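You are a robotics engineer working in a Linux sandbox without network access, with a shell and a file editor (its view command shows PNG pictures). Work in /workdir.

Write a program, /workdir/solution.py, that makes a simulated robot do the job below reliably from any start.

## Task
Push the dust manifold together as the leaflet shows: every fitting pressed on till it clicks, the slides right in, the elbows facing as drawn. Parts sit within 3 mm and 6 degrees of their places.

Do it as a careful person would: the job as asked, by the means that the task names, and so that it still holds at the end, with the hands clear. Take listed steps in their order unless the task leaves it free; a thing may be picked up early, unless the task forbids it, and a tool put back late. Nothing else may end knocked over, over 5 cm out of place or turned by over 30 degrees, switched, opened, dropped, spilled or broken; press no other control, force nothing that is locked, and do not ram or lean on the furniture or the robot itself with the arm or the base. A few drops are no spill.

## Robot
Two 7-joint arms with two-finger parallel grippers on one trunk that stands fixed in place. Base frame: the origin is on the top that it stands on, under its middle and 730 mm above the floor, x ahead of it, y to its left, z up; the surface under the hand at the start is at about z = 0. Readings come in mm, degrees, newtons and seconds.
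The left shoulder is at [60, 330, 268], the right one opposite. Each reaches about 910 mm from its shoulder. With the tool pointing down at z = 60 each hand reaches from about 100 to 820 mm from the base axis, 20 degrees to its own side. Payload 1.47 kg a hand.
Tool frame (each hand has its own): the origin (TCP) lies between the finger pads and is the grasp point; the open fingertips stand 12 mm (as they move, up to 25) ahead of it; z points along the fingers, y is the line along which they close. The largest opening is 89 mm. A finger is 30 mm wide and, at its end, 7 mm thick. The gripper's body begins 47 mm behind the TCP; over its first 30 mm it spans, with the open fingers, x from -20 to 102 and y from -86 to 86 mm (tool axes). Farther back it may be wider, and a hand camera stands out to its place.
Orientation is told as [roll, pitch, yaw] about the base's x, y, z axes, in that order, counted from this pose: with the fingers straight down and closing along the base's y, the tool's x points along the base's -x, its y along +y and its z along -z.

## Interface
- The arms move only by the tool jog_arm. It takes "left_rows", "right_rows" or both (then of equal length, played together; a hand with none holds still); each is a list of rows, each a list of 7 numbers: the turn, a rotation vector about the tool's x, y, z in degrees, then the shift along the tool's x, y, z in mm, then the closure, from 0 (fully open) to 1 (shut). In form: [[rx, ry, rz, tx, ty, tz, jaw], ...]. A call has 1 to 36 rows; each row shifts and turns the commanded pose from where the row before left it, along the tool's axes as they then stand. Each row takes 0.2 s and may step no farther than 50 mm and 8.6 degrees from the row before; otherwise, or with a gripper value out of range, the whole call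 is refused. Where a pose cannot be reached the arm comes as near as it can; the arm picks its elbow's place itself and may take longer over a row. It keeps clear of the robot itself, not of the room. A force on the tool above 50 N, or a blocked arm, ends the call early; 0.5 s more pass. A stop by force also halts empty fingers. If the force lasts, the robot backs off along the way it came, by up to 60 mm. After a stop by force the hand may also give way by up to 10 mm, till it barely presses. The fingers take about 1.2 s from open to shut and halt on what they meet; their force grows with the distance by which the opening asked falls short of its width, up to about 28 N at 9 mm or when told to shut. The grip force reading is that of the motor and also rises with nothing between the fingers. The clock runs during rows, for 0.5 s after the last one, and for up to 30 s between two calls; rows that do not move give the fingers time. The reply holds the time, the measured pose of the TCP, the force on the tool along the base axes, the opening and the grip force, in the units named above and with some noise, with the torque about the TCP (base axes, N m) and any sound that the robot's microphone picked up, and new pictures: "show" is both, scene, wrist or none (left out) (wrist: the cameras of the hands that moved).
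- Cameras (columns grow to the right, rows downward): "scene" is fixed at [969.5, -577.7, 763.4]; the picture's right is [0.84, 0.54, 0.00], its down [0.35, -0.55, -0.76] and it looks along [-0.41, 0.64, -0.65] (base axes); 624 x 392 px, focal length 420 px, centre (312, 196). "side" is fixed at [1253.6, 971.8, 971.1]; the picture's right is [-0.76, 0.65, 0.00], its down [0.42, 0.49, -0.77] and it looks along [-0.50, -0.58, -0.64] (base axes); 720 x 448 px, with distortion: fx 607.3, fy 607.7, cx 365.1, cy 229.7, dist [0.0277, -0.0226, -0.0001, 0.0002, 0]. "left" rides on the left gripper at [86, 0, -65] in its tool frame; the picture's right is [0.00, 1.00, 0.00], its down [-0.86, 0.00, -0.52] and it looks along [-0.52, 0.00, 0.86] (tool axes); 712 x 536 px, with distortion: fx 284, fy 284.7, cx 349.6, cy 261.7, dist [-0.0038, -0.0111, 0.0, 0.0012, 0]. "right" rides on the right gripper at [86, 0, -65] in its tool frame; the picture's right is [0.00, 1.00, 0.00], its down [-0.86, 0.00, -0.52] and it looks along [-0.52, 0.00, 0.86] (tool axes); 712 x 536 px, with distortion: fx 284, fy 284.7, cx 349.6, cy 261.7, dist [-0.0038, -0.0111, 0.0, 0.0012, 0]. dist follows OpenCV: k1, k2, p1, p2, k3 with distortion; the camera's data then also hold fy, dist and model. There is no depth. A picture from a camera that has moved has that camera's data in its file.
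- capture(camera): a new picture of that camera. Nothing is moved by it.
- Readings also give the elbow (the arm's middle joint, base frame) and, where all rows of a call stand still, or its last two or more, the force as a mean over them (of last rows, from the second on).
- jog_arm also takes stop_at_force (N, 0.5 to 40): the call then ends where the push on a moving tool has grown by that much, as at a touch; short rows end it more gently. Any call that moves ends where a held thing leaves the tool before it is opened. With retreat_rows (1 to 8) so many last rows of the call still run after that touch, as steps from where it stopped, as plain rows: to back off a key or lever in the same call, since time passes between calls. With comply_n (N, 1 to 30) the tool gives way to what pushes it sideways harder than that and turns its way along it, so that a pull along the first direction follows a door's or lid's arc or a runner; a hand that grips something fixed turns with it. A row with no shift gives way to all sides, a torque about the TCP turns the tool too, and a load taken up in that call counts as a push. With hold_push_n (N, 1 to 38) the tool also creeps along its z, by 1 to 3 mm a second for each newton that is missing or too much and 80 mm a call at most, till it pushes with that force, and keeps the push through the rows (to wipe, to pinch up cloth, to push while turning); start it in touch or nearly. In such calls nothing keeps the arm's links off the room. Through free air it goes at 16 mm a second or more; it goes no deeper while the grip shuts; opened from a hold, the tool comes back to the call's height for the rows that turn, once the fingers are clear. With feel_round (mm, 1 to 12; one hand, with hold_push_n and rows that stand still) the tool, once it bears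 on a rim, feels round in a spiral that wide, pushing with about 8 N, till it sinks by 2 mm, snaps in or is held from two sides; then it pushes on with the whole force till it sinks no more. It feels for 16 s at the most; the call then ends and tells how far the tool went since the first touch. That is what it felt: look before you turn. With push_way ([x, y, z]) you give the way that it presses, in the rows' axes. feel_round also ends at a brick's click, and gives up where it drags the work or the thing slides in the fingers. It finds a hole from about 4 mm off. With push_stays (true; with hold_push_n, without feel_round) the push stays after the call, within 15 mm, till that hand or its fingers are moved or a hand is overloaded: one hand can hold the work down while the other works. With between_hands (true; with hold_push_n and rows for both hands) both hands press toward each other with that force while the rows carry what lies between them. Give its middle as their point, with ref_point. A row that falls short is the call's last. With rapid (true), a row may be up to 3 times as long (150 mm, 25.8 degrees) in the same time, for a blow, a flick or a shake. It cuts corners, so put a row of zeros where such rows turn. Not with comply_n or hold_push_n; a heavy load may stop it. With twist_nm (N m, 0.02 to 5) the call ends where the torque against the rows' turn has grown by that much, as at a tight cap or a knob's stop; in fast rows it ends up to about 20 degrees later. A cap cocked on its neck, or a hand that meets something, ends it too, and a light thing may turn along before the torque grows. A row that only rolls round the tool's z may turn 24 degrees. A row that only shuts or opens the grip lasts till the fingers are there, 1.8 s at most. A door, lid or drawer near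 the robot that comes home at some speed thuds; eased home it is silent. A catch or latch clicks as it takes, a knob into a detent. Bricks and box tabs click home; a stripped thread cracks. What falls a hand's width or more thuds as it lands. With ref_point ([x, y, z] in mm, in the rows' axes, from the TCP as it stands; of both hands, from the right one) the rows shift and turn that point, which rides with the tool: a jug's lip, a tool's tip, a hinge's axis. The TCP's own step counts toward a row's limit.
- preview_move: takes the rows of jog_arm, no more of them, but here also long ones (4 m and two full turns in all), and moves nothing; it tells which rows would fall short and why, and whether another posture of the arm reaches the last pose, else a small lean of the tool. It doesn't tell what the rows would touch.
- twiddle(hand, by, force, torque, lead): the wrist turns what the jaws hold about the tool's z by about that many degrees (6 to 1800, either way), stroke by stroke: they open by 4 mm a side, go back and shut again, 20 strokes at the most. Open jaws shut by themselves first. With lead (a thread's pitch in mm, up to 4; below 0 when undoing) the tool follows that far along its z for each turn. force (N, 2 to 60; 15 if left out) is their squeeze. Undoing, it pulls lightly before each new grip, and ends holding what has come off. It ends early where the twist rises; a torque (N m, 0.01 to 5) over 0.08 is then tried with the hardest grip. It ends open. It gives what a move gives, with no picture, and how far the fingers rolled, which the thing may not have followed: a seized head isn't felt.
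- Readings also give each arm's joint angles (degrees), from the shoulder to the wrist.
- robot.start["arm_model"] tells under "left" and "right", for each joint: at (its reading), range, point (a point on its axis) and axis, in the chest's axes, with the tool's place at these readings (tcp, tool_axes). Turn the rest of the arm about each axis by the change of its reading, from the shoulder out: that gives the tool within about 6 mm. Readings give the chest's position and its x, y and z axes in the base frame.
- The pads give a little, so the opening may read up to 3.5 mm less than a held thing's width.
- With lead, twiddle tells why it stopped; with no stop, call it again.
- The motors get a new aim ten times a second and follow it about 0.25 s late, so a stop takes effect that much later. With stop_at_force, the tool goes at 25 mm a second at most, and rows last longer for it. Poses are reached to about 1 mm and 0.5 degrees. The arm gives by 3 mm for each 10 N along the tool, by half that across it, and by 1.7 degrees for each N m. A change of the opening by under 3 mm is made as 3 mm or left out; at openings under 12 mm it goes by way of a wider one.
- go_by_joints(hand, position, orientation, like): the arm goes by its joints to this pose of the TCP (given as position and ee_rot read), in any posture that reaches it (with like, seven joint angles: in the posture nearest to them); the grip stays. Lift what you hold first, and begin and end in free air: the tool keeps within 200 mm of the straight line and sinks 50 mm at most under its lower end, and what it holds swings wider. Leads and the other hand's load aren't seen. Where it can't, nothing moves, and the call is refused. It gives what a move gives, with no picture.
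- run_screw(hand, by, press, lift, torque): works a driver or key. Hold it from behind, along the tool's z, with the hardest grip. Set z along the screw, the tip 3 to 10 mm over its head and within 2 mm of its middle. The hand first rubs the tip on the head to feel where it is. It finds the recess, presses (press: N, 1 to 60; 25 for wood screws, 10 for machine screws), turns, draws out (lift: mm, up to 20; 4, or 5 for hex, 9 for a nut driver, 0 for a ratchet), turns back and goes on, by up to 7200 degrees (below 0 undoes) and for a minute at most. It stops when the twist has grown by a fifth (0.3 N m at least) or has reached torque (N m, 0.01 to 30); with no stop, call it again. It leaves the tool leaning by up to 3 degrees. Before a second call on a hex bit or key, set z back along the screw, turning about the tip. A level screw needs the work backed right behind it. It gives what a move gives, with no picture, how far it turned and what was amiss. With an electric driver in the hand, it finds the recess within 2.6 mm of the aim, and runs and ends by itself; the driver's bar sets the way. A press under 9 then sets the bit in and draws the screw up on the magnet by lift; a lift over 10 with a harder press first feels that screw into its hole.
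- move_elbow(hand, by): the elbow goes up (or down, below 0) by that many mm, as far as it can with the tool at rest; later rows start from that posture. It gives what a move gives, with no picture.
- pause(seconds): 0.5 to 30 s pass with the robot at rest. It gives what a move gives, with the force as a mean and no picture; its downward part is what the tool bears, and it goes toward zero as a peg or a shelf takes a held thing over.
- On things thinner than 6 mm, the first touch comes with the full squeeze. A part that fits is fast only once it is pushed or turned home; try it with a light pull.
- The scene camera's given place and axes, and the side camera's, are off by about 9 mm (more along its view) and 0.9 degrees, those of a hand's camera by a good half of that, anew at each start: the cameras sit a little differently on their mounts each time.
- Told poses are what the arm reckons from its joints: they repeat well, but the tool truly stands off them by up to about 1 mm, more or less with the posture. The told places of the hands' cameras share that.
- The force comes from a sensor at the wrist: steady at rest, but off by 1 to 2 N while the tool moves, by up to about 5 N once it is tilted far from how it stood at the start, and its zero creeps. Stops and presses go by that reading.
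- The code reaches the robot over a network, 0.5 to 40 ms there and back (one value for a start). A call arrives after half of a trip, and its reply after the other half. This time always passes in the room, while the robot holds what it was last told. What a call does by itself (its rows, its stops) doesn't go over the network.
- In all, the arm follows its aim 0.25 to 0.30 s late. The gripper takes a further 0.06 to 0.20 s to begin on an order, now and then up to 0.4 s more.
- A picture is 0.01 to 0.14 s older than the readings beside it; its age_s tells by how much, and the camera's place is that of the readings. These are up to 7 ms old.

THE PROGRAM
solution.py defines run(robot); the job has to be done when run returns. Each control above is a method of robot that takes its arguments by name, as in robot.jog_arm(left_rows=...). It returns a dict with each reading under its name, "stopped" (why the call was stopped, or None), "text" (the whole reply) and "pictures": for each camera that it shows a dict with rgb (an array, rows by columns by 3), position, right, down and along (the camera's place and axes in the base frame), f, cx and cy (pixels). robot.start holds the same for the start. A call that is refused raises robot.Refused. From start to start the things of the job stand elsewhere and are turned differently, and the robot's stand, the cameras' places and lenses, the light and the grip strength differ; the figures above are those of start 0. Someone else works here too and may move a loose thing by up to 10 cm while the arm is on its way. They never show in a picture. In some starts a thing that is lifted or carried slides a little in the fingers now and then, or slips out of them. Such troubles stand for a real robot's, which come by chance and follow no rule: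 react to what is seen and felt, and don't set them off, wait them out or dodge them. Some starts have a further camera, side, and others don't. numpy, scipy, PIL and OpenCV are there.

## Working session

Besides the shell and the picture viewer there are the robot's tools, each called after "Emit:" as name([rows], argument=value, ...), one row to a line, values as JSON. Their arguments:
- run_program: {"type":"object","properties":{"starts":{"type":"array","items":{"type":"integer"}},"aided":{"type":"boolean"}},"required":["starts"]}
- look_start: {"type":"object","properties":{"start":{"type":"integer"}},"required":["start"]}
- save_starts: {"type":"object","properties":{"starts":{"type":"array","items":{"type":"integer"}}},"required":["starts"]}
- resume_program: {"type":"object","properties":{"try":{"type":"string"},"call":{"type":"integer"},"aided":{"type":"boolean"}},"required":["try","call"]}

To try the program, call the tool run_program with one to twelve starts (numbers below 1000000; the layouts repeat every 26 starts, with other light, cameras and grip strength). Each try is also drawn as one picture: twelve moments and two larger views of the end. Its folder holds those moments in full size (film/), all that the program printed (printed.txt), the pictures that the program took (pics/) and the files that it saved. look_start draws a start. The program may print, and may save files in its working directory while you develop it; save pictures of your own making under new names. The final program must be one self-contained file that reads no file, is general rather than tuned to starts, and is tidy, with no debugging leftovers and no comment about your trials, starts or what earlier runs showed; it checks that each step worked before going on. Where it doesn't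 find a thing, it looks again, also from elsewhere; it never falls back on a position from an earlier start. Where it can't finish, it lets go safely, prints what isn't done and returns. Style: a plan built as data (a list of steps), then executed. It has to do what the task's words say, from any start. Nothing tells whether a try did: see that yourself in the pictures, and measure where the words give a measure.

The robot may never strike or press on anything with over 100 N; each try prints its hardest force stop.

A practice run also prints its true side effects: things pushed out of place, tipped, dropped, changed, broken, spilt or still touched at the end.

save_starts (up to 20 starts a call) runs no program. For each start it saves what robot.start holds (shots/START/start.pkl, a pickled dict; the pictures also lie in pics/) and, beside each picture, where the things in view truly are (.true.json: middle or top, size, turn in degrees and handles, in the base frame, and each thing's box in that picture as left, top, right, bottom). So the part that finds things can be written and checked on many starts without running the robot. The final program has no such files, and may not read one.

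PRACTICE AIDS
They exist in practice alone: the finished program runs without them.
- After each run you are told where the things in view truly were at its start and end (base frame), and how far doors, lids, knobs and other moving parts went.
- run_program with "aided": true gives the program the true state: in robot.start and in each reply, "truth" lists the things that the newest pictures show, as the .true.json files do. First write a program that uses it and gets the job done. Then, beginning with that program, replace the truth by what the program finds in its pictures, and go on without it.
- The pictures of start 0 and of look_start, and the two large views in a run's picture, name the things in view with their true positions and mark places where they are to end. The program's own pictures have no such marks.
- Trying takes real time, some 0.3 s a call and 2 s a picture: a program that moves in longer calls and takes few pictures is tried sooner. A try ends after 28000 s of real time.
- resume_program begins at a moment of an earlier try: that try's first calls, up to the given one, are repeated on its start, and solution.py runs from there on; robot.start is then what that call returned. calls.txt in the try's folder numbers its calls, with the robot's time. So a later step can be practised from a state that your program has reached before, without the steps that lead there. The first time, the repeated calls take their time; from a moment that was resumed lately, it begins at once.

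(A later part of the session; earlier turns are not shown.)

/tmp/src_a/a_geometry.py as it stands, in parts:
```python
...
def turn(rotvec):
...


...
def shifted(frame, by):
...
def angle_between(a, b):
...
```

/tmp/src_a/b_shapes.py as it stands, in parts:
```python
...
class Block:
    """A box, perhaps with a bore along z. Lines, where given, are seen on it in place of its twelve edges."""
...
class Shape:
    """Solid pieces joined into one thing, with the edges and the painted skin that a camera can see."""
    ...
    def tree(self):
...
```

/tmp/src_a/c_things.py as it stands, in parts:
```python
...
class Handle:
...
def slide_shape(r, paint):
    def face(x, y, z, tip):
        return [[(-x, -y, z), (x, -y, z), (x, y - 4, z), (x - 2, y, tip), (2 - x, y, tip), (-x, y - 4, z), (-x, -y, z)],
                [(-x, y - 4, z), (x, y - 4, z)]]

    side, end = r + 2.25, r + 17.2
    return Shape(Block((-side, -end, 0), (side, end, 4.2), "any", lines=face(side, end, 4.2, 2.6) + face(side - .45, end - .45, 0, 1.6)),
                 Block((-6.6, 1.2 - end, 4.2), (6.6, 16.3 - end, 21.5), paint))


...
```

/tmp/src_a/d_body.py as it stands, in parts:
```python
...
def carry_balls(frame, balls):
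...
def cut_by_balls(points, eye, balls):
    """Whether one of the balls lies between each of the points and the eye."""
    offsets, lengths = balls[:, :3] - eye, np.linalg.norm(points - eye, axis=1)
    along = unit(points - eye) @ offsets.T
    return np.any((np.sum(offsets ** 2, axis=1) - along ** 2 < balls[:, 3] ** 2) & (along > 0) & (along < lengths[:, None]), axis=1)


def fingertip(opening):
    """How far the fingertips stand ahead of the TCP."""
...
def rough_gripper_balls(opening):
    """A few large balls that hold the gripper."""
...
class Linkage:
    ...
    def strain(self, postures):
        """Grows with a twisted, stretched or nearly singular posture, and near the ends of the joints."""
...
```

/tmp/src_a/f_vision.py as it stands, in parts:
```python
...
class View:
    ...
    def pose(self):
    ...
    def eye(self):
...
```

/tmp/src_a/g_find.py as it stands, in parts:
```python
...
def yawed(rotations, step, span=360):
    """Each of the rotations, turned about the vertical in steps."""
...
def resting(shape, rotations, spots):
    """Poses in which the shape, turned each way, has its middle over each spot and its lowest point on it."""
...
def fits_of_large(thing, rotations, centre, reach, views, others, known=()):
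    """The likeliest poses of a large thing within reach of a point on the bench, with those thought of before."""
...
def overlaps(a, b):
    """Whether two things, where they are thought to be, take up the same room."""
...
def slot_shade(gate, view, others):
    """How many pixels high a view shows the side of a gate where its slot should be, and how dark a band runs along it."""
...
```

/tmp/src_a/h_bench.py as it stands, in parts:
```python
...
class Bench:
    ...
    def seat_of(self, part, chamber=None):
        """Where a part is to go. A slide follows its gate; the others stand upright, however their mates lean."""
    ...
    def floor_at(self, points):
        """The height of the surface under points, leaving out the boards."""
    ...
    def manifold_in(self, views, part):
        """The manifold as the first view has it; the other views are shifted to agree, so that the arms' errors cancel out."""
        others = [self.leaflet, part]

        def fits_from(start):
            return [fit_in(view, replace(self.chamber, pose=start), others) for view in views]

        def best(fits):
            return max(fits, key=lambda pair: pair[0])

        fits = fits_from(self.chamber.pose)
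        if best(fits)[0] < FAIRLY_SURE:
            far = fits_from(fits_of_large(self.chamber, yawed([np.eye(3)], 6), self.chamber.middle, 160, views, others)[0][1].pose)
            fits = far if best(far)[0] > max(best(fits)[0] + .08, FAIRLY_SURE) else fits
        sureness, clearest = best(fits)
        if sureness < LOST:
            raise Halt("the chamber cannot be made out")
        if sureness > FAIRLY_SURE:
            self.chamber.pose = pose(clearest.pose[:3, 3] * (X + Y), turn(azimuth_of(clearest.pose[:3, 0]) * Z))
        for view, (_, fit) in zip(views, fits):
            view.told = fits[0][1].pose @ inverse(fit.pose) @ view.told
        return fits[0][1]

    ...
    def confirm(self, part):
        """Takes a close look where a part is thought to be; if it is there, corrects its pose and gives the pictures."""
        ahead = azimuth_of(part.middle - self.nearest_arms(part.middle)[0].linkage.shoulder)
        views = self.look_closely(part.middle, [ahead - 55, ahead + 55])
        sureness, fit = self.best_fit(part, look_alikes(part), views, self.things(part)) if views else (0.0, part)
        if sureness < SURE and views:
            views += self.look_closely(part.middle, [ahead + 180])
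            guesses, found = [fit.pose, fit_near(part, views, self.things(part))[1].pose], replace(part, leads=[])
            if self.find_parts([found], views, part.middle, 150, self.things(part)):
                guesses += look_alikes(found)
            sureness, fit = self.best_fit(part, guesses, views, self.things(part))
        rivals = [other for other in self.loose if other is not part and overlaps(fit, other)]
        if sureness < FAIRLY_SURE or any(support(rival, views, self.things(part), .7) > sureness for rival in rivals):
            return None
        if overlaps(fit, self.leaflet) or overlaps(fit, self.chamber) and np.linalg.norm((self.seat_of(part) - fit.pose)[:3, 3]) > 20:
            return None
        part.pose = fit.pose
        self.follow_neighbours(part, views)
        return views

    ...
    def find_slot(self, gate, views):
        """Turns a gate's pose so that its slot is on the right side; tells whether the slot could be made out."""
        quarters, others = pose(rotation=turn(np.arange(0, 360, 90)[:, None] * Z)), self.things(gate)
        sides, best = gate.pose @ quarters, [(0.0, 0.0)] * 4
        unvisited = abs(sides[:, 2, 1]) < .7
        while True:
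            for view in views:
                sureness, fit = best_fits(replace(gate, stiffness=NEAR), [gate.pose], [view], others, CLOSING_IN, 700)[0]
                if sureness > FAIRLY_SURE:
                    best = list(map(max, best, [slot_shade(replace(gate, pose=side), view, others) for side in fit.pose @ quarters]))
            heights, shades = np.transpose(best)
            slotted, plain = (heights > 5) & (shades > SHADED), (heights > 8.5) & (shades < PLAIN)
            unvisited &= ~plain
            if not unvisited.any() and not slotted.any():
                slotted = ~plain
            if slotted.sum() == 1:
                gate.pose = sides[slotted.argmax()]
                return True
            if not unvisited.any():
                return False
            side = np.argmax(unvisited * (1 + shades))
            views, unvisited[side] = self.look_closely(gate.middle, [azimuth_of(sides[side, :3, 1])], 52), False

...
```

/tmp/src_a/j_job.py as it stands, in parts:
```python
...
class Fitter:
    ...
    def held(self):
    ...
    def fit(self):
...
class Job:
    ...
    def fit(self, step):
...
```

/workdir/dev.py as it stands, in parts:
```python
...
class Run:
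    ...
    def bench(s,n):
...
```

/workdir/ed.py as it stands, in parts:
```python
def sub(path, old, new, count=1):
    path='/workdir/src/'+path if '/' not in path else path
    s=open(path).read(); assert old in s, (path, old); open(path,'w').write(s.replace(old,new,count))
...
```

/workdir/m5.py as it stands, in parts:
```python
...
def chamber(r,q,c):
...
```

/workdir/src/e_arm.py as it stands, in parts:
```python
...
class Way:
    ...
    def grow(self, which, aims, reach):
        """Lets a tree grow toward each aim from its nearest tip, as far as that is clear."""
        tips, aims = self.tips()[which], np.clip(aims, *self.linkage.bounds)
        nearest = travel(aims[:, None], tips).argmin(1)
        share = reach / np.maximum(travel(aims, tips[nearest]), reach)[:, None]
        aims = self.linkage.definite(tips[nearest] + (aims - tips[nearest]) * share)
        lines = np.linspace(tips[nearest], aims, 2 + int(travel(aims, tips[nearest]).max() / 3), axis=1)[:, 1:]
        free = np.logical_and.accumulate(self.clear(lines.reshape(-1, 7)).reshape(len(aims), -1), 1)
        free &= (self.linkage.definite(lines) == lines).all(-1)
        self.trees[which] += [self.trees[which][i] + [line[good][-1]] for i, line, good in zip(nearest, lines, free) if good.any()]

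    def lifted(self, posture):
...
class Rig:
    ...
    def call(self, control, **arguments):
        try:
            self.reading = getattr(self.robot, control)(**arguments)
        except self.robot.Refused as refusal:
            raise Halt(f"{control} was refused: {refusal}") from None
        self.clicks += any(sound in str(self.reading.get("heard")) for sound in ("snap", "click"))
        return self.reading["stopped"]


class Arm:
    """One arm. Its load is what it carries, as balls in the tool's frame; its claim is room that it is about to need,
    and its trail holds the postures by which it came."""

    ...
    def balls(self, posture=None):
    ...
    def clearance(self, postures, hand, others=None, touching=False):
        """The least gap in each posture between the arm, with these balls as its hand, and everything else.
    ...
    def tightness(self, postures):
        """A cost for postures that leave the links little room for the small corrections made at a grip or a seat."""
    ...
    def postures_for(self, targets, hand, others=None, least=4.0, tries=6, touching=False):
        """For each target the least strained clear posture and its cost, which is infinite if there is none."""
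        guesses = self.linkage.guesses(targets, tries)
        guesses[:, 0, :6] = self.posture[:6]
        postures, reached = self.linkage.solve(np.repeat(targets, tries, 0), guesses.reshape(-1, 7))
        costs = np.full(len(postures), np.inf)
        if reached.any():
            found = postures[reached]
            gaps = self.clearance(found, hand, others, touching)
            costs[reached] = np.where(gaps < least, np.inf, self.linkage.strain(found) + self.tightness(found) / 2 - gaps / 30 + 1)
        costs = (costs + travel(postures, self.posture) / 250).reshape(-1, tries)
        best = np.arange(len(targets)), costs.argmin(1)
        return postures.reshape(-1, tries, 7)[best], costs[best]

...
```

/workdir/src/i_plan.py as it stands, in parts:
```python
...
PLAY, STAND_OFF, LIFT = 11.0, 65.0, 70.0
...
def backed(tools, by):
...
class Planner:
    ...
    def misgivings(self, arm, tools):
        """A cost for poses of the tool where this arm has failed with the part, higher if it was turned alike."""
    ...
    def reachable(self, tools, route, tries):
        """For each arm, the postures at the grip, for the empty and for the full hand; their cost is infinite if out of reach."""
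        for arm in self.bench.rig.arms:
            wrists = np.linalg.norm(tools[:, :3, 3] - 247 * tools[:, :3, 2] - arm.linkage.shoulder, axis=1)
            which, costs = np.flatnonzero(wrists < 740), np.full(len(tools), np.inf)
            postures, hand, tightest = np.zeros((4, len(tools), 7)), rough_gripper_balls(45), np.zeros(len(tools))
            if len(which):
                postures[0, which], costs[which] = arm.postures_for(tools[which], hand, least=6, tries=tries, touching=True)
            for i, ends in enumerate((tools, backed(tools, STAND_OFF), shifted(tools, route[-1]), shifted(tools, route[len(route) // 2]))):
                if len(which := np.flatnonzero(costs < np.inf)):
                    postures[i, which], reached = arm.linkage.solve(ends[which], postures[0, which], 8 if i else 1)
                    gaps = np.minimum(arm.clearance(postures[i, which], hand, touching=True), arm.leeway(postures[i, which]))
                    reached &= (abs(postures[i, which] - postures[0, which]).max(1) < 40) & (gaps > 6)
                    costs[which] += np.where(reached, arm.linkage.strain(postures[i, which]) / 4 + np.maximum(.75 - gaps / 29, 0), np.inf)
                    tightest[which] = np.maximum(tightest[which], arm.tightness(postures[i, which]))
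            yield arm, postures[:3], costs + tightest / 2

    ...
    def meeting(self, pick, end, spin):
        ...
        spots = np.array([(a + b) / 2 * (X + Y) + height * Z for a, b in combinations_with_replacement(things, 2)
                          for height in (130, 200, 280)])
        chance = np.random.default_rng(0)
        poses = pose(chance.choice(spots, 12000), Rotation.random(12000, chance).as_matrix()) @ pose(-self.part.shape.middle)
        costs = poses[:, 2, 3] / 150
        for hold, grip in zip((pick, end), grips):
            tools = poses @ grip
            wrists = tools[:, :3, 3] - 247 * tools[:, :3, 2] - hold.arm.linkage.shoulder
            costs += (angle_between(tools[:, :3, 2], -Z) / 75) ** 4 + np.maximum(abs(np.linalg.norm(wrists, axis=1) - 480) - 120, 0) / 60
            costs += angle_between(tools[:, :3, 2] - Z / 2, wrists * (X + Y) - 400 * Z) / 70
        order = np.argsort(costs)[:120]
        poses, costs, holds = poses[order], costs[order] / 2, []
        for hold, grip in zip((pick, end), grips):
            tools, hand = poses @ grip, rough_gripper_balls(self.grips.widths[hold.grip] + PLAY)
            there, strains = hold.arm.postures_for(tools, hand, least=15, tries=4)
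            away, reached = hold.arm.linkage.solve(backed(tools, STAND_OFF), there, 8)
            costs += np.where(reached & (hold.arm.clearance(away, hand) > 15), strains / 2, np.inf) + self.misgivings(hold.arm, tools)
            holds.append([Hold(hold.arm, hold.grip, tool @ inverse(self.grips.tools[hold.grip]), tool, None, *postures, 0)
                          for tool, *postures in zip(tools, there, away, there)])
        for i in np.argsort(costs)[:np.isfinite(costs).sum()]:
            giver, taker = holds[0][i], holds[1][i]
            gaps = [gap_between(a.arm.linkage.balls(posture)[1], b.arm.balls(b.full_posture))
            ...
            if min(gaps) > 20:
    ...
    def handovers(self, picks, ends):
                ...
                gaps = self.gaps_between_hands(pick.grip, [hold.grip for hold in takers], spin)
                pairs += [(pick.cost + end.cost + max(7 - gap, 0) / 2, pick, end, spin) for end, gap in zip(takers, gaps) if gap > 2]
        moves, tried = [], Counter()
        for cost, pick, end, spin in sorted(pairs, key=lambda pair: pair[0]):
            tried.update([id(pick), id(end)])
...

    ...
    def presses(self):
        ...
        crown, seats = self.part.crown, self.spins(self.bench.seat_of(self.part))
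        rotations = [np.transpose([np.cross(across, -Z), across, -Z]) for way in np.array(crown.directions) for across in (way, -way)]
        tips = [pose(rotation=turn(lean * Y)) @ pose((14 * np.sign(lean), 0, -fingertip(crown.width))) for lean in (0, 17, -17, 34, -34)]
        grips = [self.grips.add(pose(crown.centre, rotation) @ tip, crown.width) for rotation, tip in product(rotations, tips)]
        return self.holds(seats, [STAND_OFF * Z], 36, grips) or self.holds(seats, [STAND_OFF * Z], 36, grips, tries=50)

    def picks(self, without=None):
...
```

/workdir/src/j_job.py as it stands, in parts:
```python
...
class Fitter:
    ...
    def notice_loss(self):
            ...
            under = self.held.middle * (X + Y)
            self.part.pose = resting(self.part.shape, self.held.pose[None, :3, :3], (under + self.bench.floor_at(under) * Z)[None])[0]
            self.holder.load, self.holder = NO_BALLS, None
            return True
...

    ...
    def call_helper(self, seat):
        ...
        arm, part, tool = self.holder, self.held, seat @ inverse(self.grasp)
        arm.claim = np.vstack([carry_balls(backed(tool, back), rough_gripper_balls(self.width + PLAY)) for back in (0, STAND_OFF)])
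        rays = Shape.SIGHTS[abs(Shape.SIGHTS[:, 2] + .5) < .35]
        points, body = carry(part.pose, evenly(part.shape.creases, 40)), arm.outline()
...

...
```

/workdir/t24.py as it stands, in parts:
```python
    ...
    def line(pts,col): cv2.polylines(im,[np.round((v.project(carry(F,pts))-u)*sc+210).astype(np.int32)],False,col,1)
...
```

```bash
cd /workdir && rm -rf /tmp/src_b && cp -r src /tmp/src_b && cat > /tmp/e1.py <<'E'
import sys; sys.path.insert(0,'/workdir')
from ed import sub
sub('src/e_arm.py','''        self.clicks += any(sound in str(self.reading.get("heard")) for sound in ("snap", "click"))
        return self.reading["stopped"]
''','''        self.clicks += any(sound in str(self.reading.get("heard")) for sound in ("snap", "click"))
        stopped = self.reading["stopped"]
        if "left the tool" in str(stopped):
            # The fingers are still closing; only once they are at rest does the opening tell whether they hold anything.
            self.reading = self.robot.pause(seconds=1.5)
        return stopped
''')
sub('src/c_things.py','''    return Shape(Block((-side, -end, 0), (side, end, 4.2), "any", lines=face(side, end, 4.2, 2.6) + face(side - .45, end - .45, 0, 1.6)),
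''','''    faces = face(side, end, 4.2, 2.6) + face(side - .45, end - .45, 0, 1.6)
    return Shape(Block((-side, -end, 0), (side, end, 4.2), "any", lines=faces),
''')
sub('src/d_body.py','''    return np.any((np.sum(offsets ** 2, axis=1) - along ** 2 < balls[:, 3] ** 2) & (along > 0) & (along < lengths[:, None]), axis=1)
''','''    crossed = np.sum(offsets ** 2, axis=1) - along ** 2 < balls[:, 3] ** 2
    return np.any(crossed & (along > 0) & (along < lengths[:, None]), axis=1)
''')
sub('src/e_arm.py','''        self.trees[which] += [self.trees[which][i] + [line[good][-1]] for i, line, good in zip(nearest, lines, free) if good.any()]
''','''        tree = self.trees[which]
        tree += [tree[i] + [line[good][-1]] for i, line, good in zip(nearest, lines, free) if good.any()]
''')
sub('src/e_arm.py','''            costs[reached] = np.where(gaps < least, np.inf, self.linkage.strain(found) + self.tightness(found) / 2 - gaps / 30 + 1)
''','''            strains = self.linkage.strain(found) + self.tightness(found) / 2
            costs[reached] = np.where(gaps < least, np.inf, strains - gaps / 30 + 1)
''')
sub('src/h_bench.py','''            far = fits_from(fits_of_large(self.chamber, yawed([np.eye(3)], 6), self.chamber.middle, 160, views, others)[0][1].pose)
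''','''            moved = fits_of_large(self.chamber, yawed([np.eye(3)], 6), self.chamber.middle, 160, views, others)[0][1]
            far = fits_from(moved.pose)
''')
sub('src/h_bench.py','''        if overlaps(fit, self.leaflet) or overlaps(fit, self.chamber) and np.linalg.norm((self.seat_of(part) - fit.pose)[:3, 3]) > 20:
''','''        off_seat = np.linalg.norm((self.seat_of(part) - fit.pose)[:3, 3]) > 20
        if overlaps(fit, self.leaflet) or off_seat and overlaps(fit, self.chamber):
''')
sub('src/h_bench.py','''                    best = list(map(max, best, [slot_shade(replace(gate, pose=side), view, others) for side in fit.pose @ quarters]))
''','''                    seen = [slot_shade(replace(gate, pose=side), view, others) for side in fit.pose @ quarters]
                    best = list(map(max, best, seen))
''')
sub('src/i_plan.py','''        for arm in self.bench.rig.arms:
            wrists = np.linalg.norm(tools[:, :3, 3] - 247''','''        stations = tools, backed(tools, STAND_OFF), shifted(tools, route[-1]), shifted(tools, route[len(route) // 2])
        for arm in self.bench.rig.arms:
            wrists = np.linalg.norm(tools[:, :3, 3] - 247''')
sub('src/i_plan.py','''            for i, ends in enumerate((tools, backed(tools, STAND_OFF), shifted(tools, route[-1]), shifted(tools, route[len(route) // 2]))):
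''','''            for i, ends in enumerate(stations):
''')
sub('src/i_plan.py','''                    costs[which] += np.where(reached, arm.linkage.strain(postures[i, which]) / 4 + np.maximum(.75 - gaps / 29, 0), np.inf)
''','''                    strains = arm.linkage.strain(postures[i, which]) / 4 + np.maximum(.75 - gaps / 29, 0)
                    costs[which] += np.where(reached, strains, np.inf)
''')
sub('src/i_plan.py','''            costs += (angle_between(tools[:, :3, 2], -Z) / 75) ** 4 + np.maximum(abs(np.linalg.norm(wrists, axis=1) - 480) - 120, 0) / 60
''','''            costs += (angle_between(tools[:, :3, 2], -Z) / 75) ** 4
            costs += np.maximum(abs(np.linalg.norm(wrists, axis=1) - 480) - 120, 0) / 60
''')
sub('src/i_plan.py','''            costs += np.where(reached & (hold.arm.clearance(away, hand) > 15), strains / 2, np.inf) + self.misgivings(hold.arm, tools)
''','''            reached &= hold.arm.clearance(away, hand) > 15
            costs += np.where(reached, strains / 2, np.inf) + self.misgivings(hold.arm, tools)
''')
sub('src/i_plan.py','''                pairs += [(pick.cost + end.cost + max(7 - gap, 0) / 2, pick, end, spin) for end, gap in zip(takers, gaps) if gap > 2]
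''','''                pairs += [(pick.cost + end.cost + max(7 - gap, 0) / 2, pick, end, spin)
                          for end, gap in zip(takers, gaps) if gap > 2]
''')
sub('src/i_plan.py','''        rotations = [np.transpose([np.cross(across, -Z), across, -Z]) for way in np.array(crown.directions) for across in (way, -way)]
        tips = [pose(rotation=turn(lean * Y)) @ pose((14 * np.sign(lean), 0, -fingertip(crown.width))) for lean in (0, 17, -17, 34, -34)]
''','''        rotations = [np.transpose([np.cross(across, -Z), across, -Z])
                     for way in np.array(crown.directions) for across in (way, -way)]
        tips = [pose(rotation=turn(lean * Y)) @ pose((14 * np.sign(lean), 0, -fingertip(crown.width)))
                for lean in (0, 17, -17, 34, -34)]
''')
sub('src/j_job.py','''            self.part.pose = resting(self.part.shape, self.held.pose[None, :3, :3], (under + self.bench.floor_at(under) * Z)[None])[0]
''','''            under += self.bench.floor_at(under) * Z
            self.part.pose = resting(self.part.shape, self.held.pose[None, :3, :3], under[None])[0]
''')
sub('src/j_job.py','''        arm.claim = np.vstack([carry_balls(backed(tool, back), rough_gripper_balls(self.width + PLAY)) for back in (0, STAND_OFF)])
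''','''        hand = rough_gripper_balls(self.width + PLAY)
        arm.claim = np.vstack([carry_balls(backed(tool, back), hand) for back in (0, STAND_OFF)])
''')
E
python /tmp/e1.py && awk 'length>130{print FILENAME": "FNR": "length}' src/*.py; ./build.sh; cat layruns.txt | head -30; export OMP_NUM_THREADS=1 OPENBLAS_NUM_THREADS=1; (timeout 500 python mock.py 040_start214 > /tmp/m1.txt 2>&1 &) ; timeout 500 python mock.py 040_start206 | tail; sleep 5; cat /tmp/m1.txt | tail
```

```text
2622 solution.py
028_start156 028_start157 028_start158 028_start159 031_start160 031_start161 031_start162 031_start163 032_start164 026_start139 037_start192 032_start167 032_start168 036_start169 038_start222 036_start171 036_start172 026_start147 037_start174 037_start175 038_start176 038_start177 038_start178 026_start153 026_start154 023_start155== 040_start206 [-167.  167.] [  2. 167.]
  adaptor | 5.5 r52/16 r52/32 l36/59 l36/15 
  blue slide | NARROW8 
  yellow slide | 16.8 r14/45 r14/45 
  red slide | NARROW6 
  small elbow | 5.4 r32/13 r32/46 l28/66 l28/33 
  medium elbow | 4.2 r39/2 r39/51 l35/55 l35/0 
  large elbow | 4.4 r47/5 r47/47 l47/59 l47/0 
  calls 530 cpu 134
== 040_start214 [-11. 167.] [  1. 167.]
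  yellow gate | NOHELPER 
  small riser | 4.6 r32/17 r32/58 l25/46 l25/30 
  small elbow | 5.2 l32/14 l32/60 r28/70 r28/15 
  medium elbow | 4.1 l39/5 l39/60 r35/49 r35/15 
  large elbow | 4.8 l47/12 l47/50 r43/55 r43/0 
  calls 458 cpu 80
```

Emit:
run_program(starts=[182,183,184,185])

```text
start 182: the program ran to its end; ended at 1423 s after 944 calls; force stops 0; side effects: none; picture: runs/041_start182/film.png
truly, at the start (base frame, mm): dust manifold chamber middle [445.0, 135.0, 39.0], turned 87.0 degrees; red gate slide middle [613.0, -107.0, 20.0], turned 85.0 degrees; yellow gate slide middle [624.0, -267.0, 20.0], turned -118.0 degrees; blue gate slide middle [602.0, -178.0, 20.0], turned 81.0 degrees; red blast gate middle [451.0, -187.0, 31.0], turned -87.0 degrees; large riser pipe middle [501.0, 429.0, 31.0], turned 78.0 degrees; large pipe elbow middle [531.0, 501.0, 41.0], turned 88.0 degrees; yellow blast gate middle [387.0, -314.0, 27.0], turned -142.0 degrees; medium riser pipe middle [405.0, 423.0, 27.0], turned -123.0 degrees; medium pipe elbow middle [634.0, 259.0, 17.0], turned -49.0 degrees; blue blast gate middle [505.0, -288.0, 31.0], turned 129.0 degrees; small riser pipe middle [401.0, 568.0, 23.0], turned -6.0 degrees; small pipe elbow middle [644.0, 550.0, 23.0], turned -103.0 degrees; green blanking cap middle [372.0, -219.0, 19.0], turned 112.0 degrees; vacuum hose adaptor middle [511.0, -93.0, 31.0], turned 148.0 degrees; pipe fitting board middle [529.0, 447.0, 11.0], turned 88.0 degrees
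truly, at the end (base frame, mm): dust manifold chamber middle [445.0, 135.0, 39.0], turned 87.0 degrees; red gate slide middle [495.0, 33.0, 93.0], turned 88.0 degrees; yellow gate slide middle [500.0, 138.0, 93.0], turned 87.0 degrees; blue gate slide middle [506.0, 237.0, 93.0], turned 87.0 degrees; red blast gate middle [481.0, 33.0, 85.0], turned 88.0 degrees; large riser pipe middle [481.0, 33.0, 134.0], turned -145.0 degrees; large pipe elbow middle [481.0, 27.0, 195.0], turned 88.0 degrees; yellow blast gate middle [487.0, 138.0, 85.0], turned 87.0 degrees; medium riser pipe middle [487.0, 138.0, 127.0], turned -52.0 degrees; medium pipe elbow middle [493.0, 138.0, 176.0], turned 87.0 degrees; blue blast gate middle [492.0, 238.0, 85.0], turned 87.0 degrees; small riser pipe middle [492.0, 238.0, 119.0], turned 118.0 degrees; small pipe elbow middle [493.0, 244.0, 157.0], turned 86.0 degrees; green blanking cap middle [390.0, 88.0, 73.0], turned 24.0 degrees; vacuum hose adaptor middle [396.0, 198.0, 96.0], turned 56.0 degrees

start 183: the program ran to its end; ended at 1397 s after 938 calls; force stops 0; side effects: none; picture: runs/041_start183/film.png
truly, at the start (base frame, mm): dust manifold chamber middle [479.0, 283.0, 39.0], turned 85.0 degrees; red gate slide middle [649.0, 60.0, 20.0], turned 90.0 degrees; yellow gate slide middle [643.0, -129.0, 20.0], turned -45.0 degrees; blue gate slide middle [646.0, -28.0, 20.0], turned -102.0 degrees; red blast gate middle [566.0, 17.0, 31.0], turned 178.0 degrees; large riser pipe middle [659.0, 490.0, 30.0], turned 172.0 degrees; large pipe elbow middle [585.0, 786.0, 20.0], turned -144.0 degrees; yellow blast gate middle [440.0, 77.0, 31.0], turned -120.0 degrees; medium riser pipe middle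 [447.0, 572.0, 27.0], turned -66.0 degrees; medium pipe elbow middle [596.0, 525.0, 37.0], turned 90.0 degrees; blue blast gate middle [490.0, -142.0, 31.0], turned -11.0 degrees; small riser pipe middle [416.0, 714.0, 21.0], turned 154.0 degrees; small pipe elbow middle [744.0, 600.0, 14.0], turned 29.0 degrees; green blanking cap middle [424.0, -15.0, 19.0], turned -25.0 degrees; vacuum hose adaptor middle [467.0, -226.0, 23.0], turned 151.0 degrees; blast gate board middle [550.0, -25.0, 5.0], turned 90.0 degrees
truly, at the end (base frame, mm): dust manifold chamber middle [479.0, 283.0, 39.0], turned 85.0 degrees; red gate slide middle [525.0, 179.0, 93.0], turned 86.0 degrees; yellow gate slide middle [534.0, 284.0, 93.0], turned 85.0 degrees; blue gate slide middle [543.0, 383.0, 93.0], turned 86.0 degrees; red blast gate middle [512.0, 180.0, 85.0], turned 86.0 degrees; large riser pipe middle [512.0, 180.0, 134.0], turned -80.0 degrees; large pipe elbow middle [512.0, 174.0, 195.0], turned 85.0 degrees; yellow blast gate middle [521.0, 285.0, 85.0], turned 85.0 degrees; medium riser pipe middle [521.0, 285.0, 127.0], turned -79.0 degrees; medium pipe elbow middle [527.0, 284.0, 176.0], turned 86.0 degrees; blue blast gate middle [530.0, 384.0, 85.0], turned 86.0 degrees; small riser pipe middle [530.0, 384.0, 119.0], turned 127.0 degrees; small pipe elbow middle [530.0, 390.0, 157.0], turned 83.0 degrees; green blanking cap middle [423.0, 238.0, 73.0], turned 20.0 degrees; vacuum hose adaptor middle [432.0, 347.0, 96.0], turned -176.0 degrees

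start 184: the program ran to its end; ended at 1469 s after 952 calls; force stops 0; side effects: none; picture: runs/041_start184/film.png
truly, at the start (base frame, mm): dust manifold chamber middle [392.0, -125.0, 39.0], turned 91.0 degrees; red gate slide middle [559.0, -337.0, 20.0], turned 122.0 degrees; yellow gate slide middle [557.0, -504.0, 20.0], turned 91.0 degrees; blue gate slide middle [606.0, -415.0, 20.0], turned -123.0 degrees; red blast gate middle [455.0, -422.0, 31.0], turned 91.0 degrees; large riser pipe middle [438.0, 218.0, 31.0], turned 118.0 degrees; large pipe elbow middle [372.0, 341.0, 20.0], turned -99.0 degrees; yellow blast gate middle [453.0, -337.0, 31.0], turned 91.0 degrees; medium riser pipe middle [291.0, 304.0, 24.0], turned 114.0 degrees; medium pipe elbow middle [431.0, 112.0, 27.0], turned 76.0 degrees; blue blast gate middle [483.0, -498.0, 31.0], turned 59.0 degrees; small riser pipe middle [639.0, 220.0, 15.0], turned 19.0 degrees; small pipe elbow middle [466.0, 343.0, 14.0], turned -169.0 degrees; green blanking cap middle [358.0, -400.0, 19.0], turned 57.0 degrees; vacuum hose adaptor middle [337.0, -482.0, 31.0], turned 85.0 degrees; pipe fitting board middle [448.0, 192.0, 11.0], turned 89.0 degrees
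truly, at the end (base frame, mm): dust manifold chamber middle [392.0, -125.0, 39.0], turned 91.0 degrees; red gate slide middle [448.0, -225.0, 93.0], turned 91.0 degrees; yellow gate slide middle [447.0, -119.0, 93.0], turned 92.0 degrees; blue gate slide middle [446.0, -20.0, 93.0], turned 90.0 degrees; red blast gate middle [435.0, -225.0, 85.0], turned 91.0 degrees; large riser pipe middle [435.0, -225.0, 134.0], turned -58.0 degrees; large pipe elbow middle [435.0, -231.0, 195.0], turned 90.0 degrees; yellow blast gate middle [433.0, -120.0, 85.0], turned 91.0 degrees; medium riser pipe middle [433.0, -120.0, 127.0], turned -164.0 degrees; medium pipe elbow middle [439.0, -120.0, 176.0], turned 90.0 degrees; blue blast gate middle [432.0, -20.0, 85.0], turned 91.0 degrees; small riser pipe middle [432.0, -20.0, 119.0], turned 151.0 degrees; small pipe elbow middle [432.0, -14.0, 157.0], turned 91.0 degrees; green blanking cap middle [340.0, -176.0, 73.0], turned 10.0 degrees; vacuum hose adaptor middle [339.0, -66.0, 96.0], turned -45.0 degrees

start 185: the program ran to its end; ended at 1447 s after 960 calls; force stops 0; side effects: none; picture: runs/041_start185/film.png
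truly, at the start (base frame, mm): dust manifold chamber middle [423.0, -30.0, 39.0], turned 90.0 degrees; red gate slide middle [613.0, -275.0, 20.0], turned -84.0 degrees; yellow gate slide middle [575.0, -416.0, 20.0], turned 28.0 degrees; blue gate slide middle [543.0, -343.0, 20.0], turned 86.0 degrees; red blast gate middle [446.0, -337.0, 31.0], turned 86.0 degrees; large riser pipe middle [426.0, 260.0, 30.0], turned -160.0 degrees; large pipe elbow middle [382.0, 338.0, 29.0], turned -49.0 degrees; yellow blast gate middle [452.0, -252.0, 31.0], turned 86.0 degrees; medium riser pipe middle [332.0, 194.0, 26.0], turned 158.0 degrees; medium pipe elbow middle [497.0, 220.0, 26.0], turned 79.0 degrees; blue blast gate middle [455.0, -457.0, 31.0], turned -50.0 degrees; small riser pipe middle [351.0, 294.0, 23.0], turned 140.0 degrees; small pipe elbow middle [538.0, 411.0, 23.0], turned 176.0 degrees; green blanking cap middle [306.0, -269.0, 19.0], turned -84.0 degrees; vacuum hose adaptor middle [338.0, -428.0, 32.0], turned -62.0 degrees; pipe fitting board middle [448.0, 308.0, 11.0], turned 93.0 degrees
truly, at the end (base frame, mm): dust manifold chamber middle [423.0, -30.0, 39.0], turned 90.0 degrees; red gate slide middle [478.0, -130.0, 93.0], turned 90.0 degrees; yellow gate slide middle [478.0, -25.0, 93.0], turned 90.0 degrees; blue gate slide middle [478.0, 75.0, 93.0], turned 90.0 degrees; red blast gate middle [465.0, -130.0, 85.0], turned 90.0 degrees; large riser pipe middle [465.0, -130.0, 134.0], turned -119.0 degrees; large pipe elbow middle [465.0, -136.0, 195.0], turned 90.0 degrees; yellow blast gate middle [465.0, -25.0, 85.0], turned 91.0 degrees; medium riser pipe middle [465.0, -25.0, 127.0], turned -104.0 degrees; medium pipe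 elbow middle [471.0, -25.0, 176.0], turned 90.0 degrees; blue blast gate middle [465.0, 75.0, 85.0], turned 90.0 degrees; small riser pipe middle [465.0, 75.0, 119.0], turned 61.0 degrees; small pipe elbow middle [465.0, 81.0, 157.0], turned 91.0 degrees; green blanking cap middle [371.0, -80.0, 73.0], turned -22.0 degrees; vacuum hose adaptor middle [371.0, 30.0, 96.0], turned -175.0 degrees
```

```bash
cd /workdir && ./ov.sh 041 330; grep leant runs/041*/log.txt | head
```

```text
== 041_start182
  426 blue slide | 4.0 r14/30 r14/30 ; 450 HALT pick_up the blue slide could not be gripped ; 3.8 l14/15 l14/16
  951 small elbow | 5.9 l32/19 l32/48 r28/39 r28/21 ; press_home
  1091 medium elbow | 3.5 l39/2 l39/61 r35/44 r35/0 ; press_home
  1241 large elbow | 2.6 l43/15 l43/15 ; press_home
  1352 The manifold is complete. | 
  1353 real 2033 cpu 271 calls 943 pics 160 | 
== 041_start183
  520 yellow slide | 9.2 REST r14/15 r14/15 ; 6.4 l14/30 l14/30 ; 577 HALT sighting the yellow slide is not where it was ; 7.8 l14/30 l14/30
  1005 small elbow | 11.0 l32/22 l32/34 r28/67 r28/47
  1198 large elbow | 5.6 l47/26 l47/38 r43/66 r43/21 ; 1300 insp 2.7/0.6 ; press_home
  1334 The manifold is complete. | 
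  1335 real 2060 cpu 307 calls 938 pics 154 | 
== 041_start184
  584 yellow slide | 8.3 r14/0 r14/0
  861 medium riser | 3.8 l32/36 l32/45 ; 886 HALT sighting the medium riser is not where it was ; 5.8 l32/36 l32/45
  1103 medium elbow | 3.8 l39/2 l39/71 r35/58 r35/21 ; press_home
  1236 large elbow | 6.5 l47/24 l47/52 r43/33 r43/30 ; press_home
  1364 The manifold is complete. | 
  1365 real 2089 cpu 272 calls 950 pics 170 | 
== 041_start185
  716 small riser | 3.7 r32/9 r32/58 l25/47 l25/15
  980 small elbow | 3.9 l32/3 l32/52 r28/49 r28/15 ; press_home
  1122 medium elbow | 3.6 l39/1 l39/52 r35/49 r35/15 ; 1217 insp 2.6/0.4 ; press_home
  1247 large elbow | 4.4 l47/26 l47/75 r43/69 r43/15 ; press_home
  1376 The manifold is complete. | 
  1377 real 2098 cpu 260 calls 958 pics 166 | 
```

Emit:
run_program(starts=[186,187,189,190])

```text
start 186: the program ran to its end; ended at 1508 s after 1032 calls; force stops 0; side effects: none; picture: runs/042_start186/film.png
truly, at the start (base frame, mm): dust manifold chamber middle [496.0, 270.0, 39.0], turned 91.0 degrees; red gate slide middle [649.0, 60.0, 20.0], turned 90.0 degrees; yellow gate slide middle [627.0, -163.0, 16.0], turned 92.0 degrees; blue gate slide middle [642.0, -25.0, 20.0], turned 90.0 degrees; red blast gate middle [559.0, 35.0, 31.0], turned -156.0 degrees; large riser pipe middle [421.0, 700.0, 30.0], turned 99.0 degrees; large pipe elbow middle [592.0, 733.0, 20.0], turned 156.0 degrees; yellow blast gate middle [380.0, -67.0, 27.0], turned -143.0 degrees; medium riser pipe middle [467.0, 481.0, 26.0], turned 169.0 degrees; medium pipe elbow middle [624.0, 470.0, 26.0], turned -85.0 degrees; blue blast gate middle [684.0, -86.0, 31.0], turned 105.0 degrees; small riser pipe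 middle [618.0, 560.0, 24.0], turned 102.0 degrees; small pipe elbow middle [739.0, 592.0, 14.0], turned 97.0 degrees; green blanking cap middle [466.0, 22.0, 19.0], turned 55.0 degrees; vacuum hose adaptor middle [466.0, -161.0, 26.0], turned -30.0 degrees; blast gate board middle [550.0, -25.0, 5.0], turned 90.0 degrees
truly, at the end (base frame, mm): dust manifold chamber middle [496.0, 269.0, 39.0], turned 91.0 degrees; red gate slide middle [553.0, 171.0, 93.0], turned 91.0 degrees; yellow gate slide middle [551.0, 275.0, 93.0], turned 91.0 degrees; blue gate slide middle [550.0, 375.0, 93.0], turned 91.0 degrees; red blast gate middle [540.0, 170.0, 85.0], turned 91.0 degrees; large riser pipe middle [540.0, 170.0, 134.0], turned -104.0 degrees; large pipe elbow middle [540.0, 164.0, 195.0], turned 90.0 degrees; yellow blast gate middle [538.0, 275.0, 85.0], turned 91.0 degrees; medium riser pipe middle [538.0, 275.0, 127.0], turned -103.0 degrees; medium pipe elbow middle [544.0, 275.0, 176.0], turned 90.0 degrees; blue blast gate middle [536.0, 375.0, 85.0], turned 91.0 degrees; small riser pipe middle [536.0, 375.0, 119.0], turned 118.0 degrees; small pipe elbow middle [536.0, 381.0, 157.0], turned 89.0 degrees; green blanking cap middle [445.0, 219.0, 73.0], turned -129.0 degrees; vacuum hose adaptor middle [443.0, 328.0, 96.0], turned -74.0 degrees

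start 187: the program ran to its end; ended at 1434 s after 978 calls; force stops 0; side effects: none; picture: runs/042_start187/film.png
truly, at the start (base frame, mm): dust manifold chamber middle [465.0, 136.0, 39.0], turned 87.0 degrees; red gate slide middle [608.0, -77.0, 20.0], turned 92.0 degrees; yellow gate slide middle [626.0, -261.0, 20.0], turned -89.0 degrees; blue gate slide middle [604.0, -162.0, 20.0], turned 92.0 degrees; red blast gate middle [507.0, -166.0, 31.0], turned 92.0 degrees; large riser pipe middle [427.0, 423.0, 31.0], turned -61.0 degrees; large pipe elbow middle [487.0, 601.0, 20.0], turned 170.0 degrees; yellow blast gate middle [504.0, -81.0, 31.0], turned 92.0 degrees; medium riser pipe middle [358.0, 351.0, 24.0], turned 103.0 degrees; medium pipe elbow middle [546.0, 375.0, 37.0], turned 90.0 degrees; blue blast gate middle [499.0, -349.0, 21.0], turned -81.0 degrees; small riser pipe middle [623.0, 408.0, 24.0], turned 80.0 degrees; small pipe elbow middle [562.0, 492.0, 23.0], turned -161.0 degrees; green blanking cap middle [360.0, -108.0, 19.0], turned -170.0 degrees; vacuum hose adaptor middle [399.0, -248.0, 31.0], turned -34.0 degrees; manifold leaflet middle [213.0, 59.0, 133.0], turned 92.0 degrees
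truly, at the end (base frame, mm): dust manifold chamber middle [464.0, 136.0, 39.0], turned 87.0 degrees; red gate slide middle [514.0, 33.0, 93.0], turned 87.0 degrees; yellow gate slide middle [520.0, 138.0, 93.0], turned 86.0 degrees; blue gate slide middle [527.0, 238.0, 93.0], turned 85.0 degrees; red blast gate middle [501.0, 34.0, 85.0], turned 87.0 degrees; large riser pipe middle [501.0, 34.0, 134.0], turned 67.0 degrees; large pipe elbow middle [501.0, 28.0, 195.0], turned 86.0 degrees; yellow blast gate middle [507.0, 139.0, 85.0], turned 86.0 degrees; medium riser pipe middle [507.0, 139.0, 127.0], turned -108.0 degrees; medium pipe elbow middle [512.0, 139.0, 176.0], turned 87.0 degrees; blue blast gate middle [512.0, 239.0, 85.0], turned 87.0 degrees; small riser pipe middle [512.0, 239.0, 119.0], turned -99.0 degrees; small pipe elbow middle [513.0, 245.0, 157.0], turned 83.0 degrees; green blanking cap middle [410.0, 89.0, 73.0], turned 174.0 degrees; vacuum hose adaptor middle [416.0, 199.0, 96.0], turned -63.0 degrees

start 189: the program ran to its end; ended at 2183 s after 1216 calls; force stops 0; side effects: dust elbow yellow on the floor; picture: runs/042_start189/film.png
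truly, at the start (base frame, mm): dust manifold chamber middle [514.0, 253.0, 39.0], turned -166.0 degrees; red gate slide middle [607.0, -8.0, 20.0], turned 83.0 degrees; yellow gate slide middle [595.0, -166.0, 20.0], turned -86.0 degrees; blue gate slide middle [650.0, -92.0, 20.0], turned -104.0 degrees; red blast gate middle [493.0, -79.0, 31.0], turned 83.0 degrees; large riser pipe middle [388.0, 497.0, 31.0], turned -66.0 degrees; large pipe elbow middle [472.0, 482.0, 29.0], turned 0.0 degrees; yellow blast gate middle [470.0, 65.0, 27.0], turned -40.0 degrees; medium riser pipe middle [501.0, 371.0, 18.0], turned -62.0 degrees; medium pipe elbow middle [588.0, 479.0, 26.0], turned -32.0 degrees; blue blast gate middle [463.0, -176.0, 31.0], turned -71.0 degrees; small riser pipe middle [539.0, 606.0, 23.0], turned -22.0 degrees; small pipe elbow middle [687.0, 612.0, 16.0], turned -154.0 degrees; green blanking cap middle [390.0, 37.0, 19.0], turned -101.0 degrees; vacuum hose adaptor middle [352.0, -115.0, 31.0], turned -117.0 degrees; manifold leaflet middle [222.0, 290.0, 133.0], turned 90.0 degrees
truly, at the end (base frame, mm): dust manifold chamber middle [514.0, 253.0, 39.0], turned -166.0 degrees; red gate slide middle [598.0, 330.0, 93.0], turned -166.0 degrees; yellow gate slide middle [496.0, 305.0, 93.0], turned -165.0 degrees; blue gate slide middle [399.0, 282.0, 93.0], turned -166.0 degrees; red blast gate middle [601.0, 317.0, 85.0], turned -166.0 degrees; large riser pipe middle [601.0, 317.0, 134.0], turned 122.0 degrees; large pipe elbow middle [607.0, 319.0, 195.0], turned -166.0 degrees; yellow blast gate middle [499.0, 293.0, 85.0], turned -166.0 degrees; medium riser pipe middle [499.0, 293.0, 127.0], turned 134.0 degrees; medium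 pipe elbow middle [1152.0, -138.0, -713.0], turned -84.0 degrees; blue blast gate middle [402.0, 269.0, 85.0], turned -166.0 degrees; small riser pipe middle [402.0, 269.0, 119.0], turned -165.0 degrees; small pipe elbow middle [396.0, 267.0, 157.0], turned -166.0 degrees; green blanking cap middle [575.0, 214.0, 73.0], turned -36.0 degrees; vacuum hose adaptor middle [468.0, 188.0, 96.0], turned -91.0 degrees

start 190: the program ran to its end; ended at 1418 s after 965 calls; force stops 0; side effects: none; picture: runs/042_start190/film.png
truly, at the start (base frame, mm): dust manifold chamber middle [442.0, -23.0, 39.0], turned 85.0 degrees; red gate slide middle [609.0, -215.0, 19.0], turned 61.0 degrees; yellow gate slide middle [573.0, -385.0, 20.0], turned -97.0 degrees; blue gate slide middle [542.0, -325.0, 20.0], turned 90.0 degrees; red blast gate middle [476.0, -440.0, 31.0], turned -106.0 degrees; large riser pipe middle [540.0, 319.0, 31.0], turned 82.0 degrees; large pipe elbow middle [444.0, 264.0, 29.0], turned 41.0 degrees; yellow blast gate middle [465.0, -245.0, 31.0], turned -9.0 degrees; medium riser pipe middle [326.0, 252.0, 27.0], turned -120.0 degrees; medium pipe elbow middle [481.0, 204.0, 26.0], turned 47.0 degrees; blue blast gate middle [367.0, -310.0, 31.0], turned -81.0 degrees; small riser pipe middle [333.0, 423.0, 22.0], turned 149.0 degrees; small pipe elbow middle [599.0, 268.0, 22.0], turned -101.0 degrees; green blanking cap middle [372.0, -237.0, 19.0], turned 166.0 degrees; vacuum hose adaptor middle [346.0, -412.0, 31.0], turned 95.0 degrees; pipe fitting board middle [448.0, 299.0, 11.0], turned 90.0 degrees
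truly, at the end (base frame, mm): dust manifold chamber middle [442.0, -23.0, 39.0], turned 84.0 degrees; red gate slide middle [487.0, -128.0, 93.0], turned 84.0 degrees; yellow gate slide middle [497.0, -23.0, 93.0], turned 85.0 degrees; blue gate slide middle [507.0, 76.0, 93.0], turned 84.0 degrees; red blast gate middle [474.0, -127.0, 85.0], turned 85.0 degrees; large riser pipe middle [474.0, -127.0, 134.0], turned -81.0 degrees; large pipe elbow middle [473.0, -132.0, 195.0], turned 84.0 degrees; yellow blast gate middle [484.0, -22.0, 85.0], turned 85.0 degrees; medium riser pipe middle [484.0, -22.0, 127.0], turned -49.0 degrees; medium pipe elbow middle [490.0, -23.0, 176.0], turned 85.0 degrees; blue blast gate middle [494.0, 77.0, 85.0], turned 84.0 degrees; small riser pipe middle [494.0, 77.0, 119.0], turned -47.0 degrees; small pipe elbow middle [494.0, 83.0, 157.0], turned 85.0 degrees; green blanking cap middle [385.0, -68.0, 73.0], turned 157.0 degrees; vacuum hose adaptor middle [396.0, 42.0, 96.0], turned 114.0 degrees
```

```bash
cd /workdir && ./ov.sh 042 500; grep leant runs/042*/log.txt | head -5; grep -n "> fit medium elbow" runs/042_start189/log.txt
```

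```text
== 042_start186
  445 blue slide | 2.8 l14/0 l14/0 ; 485 HALT slide_in the blue slide or its seat has moved ; 5.7 l14/15 l14/15
  606 yellow slide | 8.0 REST r14/24 r14/15 ; 4.6 l14/15 l14/15
  832 small riser | 4.0 l25/20 l25/75 ; press_home
  1074 small elbow | 9.2 l32/22 l32/38 r28/68 r28/47
  1180 medium elbow | 5.6 l39/18 l39/72 r50/71 r50/30 ; 1313 insp 5.9/6.4 ; press_home
  1344 large elbow | 4.2 l47/18 l47/53 r43/66 r43/15 ; press_home
  1477 The manifold is complete. | 
  1478 real 1660 cpu 214 calls 1032 pics 177 | 
== 042_start187
  208 blue gate | 4.0 r41/2 r41/59 l25/61 l25/15
  752 small riser | 4.0 l32/5 l32/68 r25/29 r25/15
  1015 small elbow | 5.8 l32/13 l32/57 r28/43 r28/21 ; 1125 insp 1.8/4.6 ; 1137 insp 1.9/3.7 ; press_home ; 1163 insp 0.8/3.7
  1233 large elbow | 4.6 l47/21 l47/52 r43/46 r43/15 ; press_home
  1390 The manifold is complete. | 
  1391 real 1593 cpu 224 calls 978 pics 163 | 
== 042_start189
  619 red slide | 2.5 l14/15 l14/15 ; 651 HALT seat the left arm fell short: stopped (left hand): the held thing left the  ; 2.7 l14/0 l14/0
  751 small riser | 5.1 l32/5 l32/23 r25/69 r25/45
  852 medium riser | NONE ; 3.4 l32/33 l32/60
  1060 small elbow | 9.2 l28/18 l28/35 r32/76 r32/45
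  1179 medium elbow | 4.3 l39/12 l39/44 r35/76 r35/33 ; 1212 HALT hand_over the left arm fell short: stopped (left hand): the held thing left ; 1223 unconfirmed ; 1233 unconfirmed ; 1243 unconfirmed ; tour ; 1288 unconfirmed ; 1297 unconfirmed ; 1306 unconfirmed ; tour ; NONE ; make_room ; 1350 HALT fit the hands find no way to take the medium elbow to its seat
  1351 large elbow | 6.3 l47/6 l47/49 r43/75 r43/47 ; press_home
  1494 medium elbow | 1503 unconfirmed ; 1511 unconfirmed ; 5.8 r35/21 r35/67 l39/59 l39/30 ; 1530 HALT sighting the medium elbow is not where it was ; 1543 unconfirmed ; tour ; 1584 unconfirmed ; 1595 unconfirmed ; 1607 unconfirmed ; tour ; 1650 unconfirmed ; 1659 unconfirmed ; 1660 HALT fit the medium elbow is nowhere to be seen
  1663 Not done: fit medium elbow: the medium elbow is nowhere to be seen | 
  1664 real 2551 cpu 568 calls 1214 pics 262 | 
== 042_start190
  216 blue gate | 1.4 l41/14 l41/15 ; 244 HALT sighting the blue gate is not where it was ; 2.3 r41/29 r41/30
  766 small riser | 5.0 r32/31 r32/79 l25/57 l25/0
  951 large riser | 4.0 l47/3 l47/28 r40/62 r40/15
  1049 small elbow | 5.3 l32/16 l32/52 r28/24 r28/0 ; press_home
  1190 medium elbow | 4.5 l50/13 l50/66 r39/54 r39/0
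  1373 The manifold is complete. | 
  1374 real 1607 cpu 234 calls 964 pics 165 | 
1179: > fit medium elbow
1494: > fit medium elbow
```

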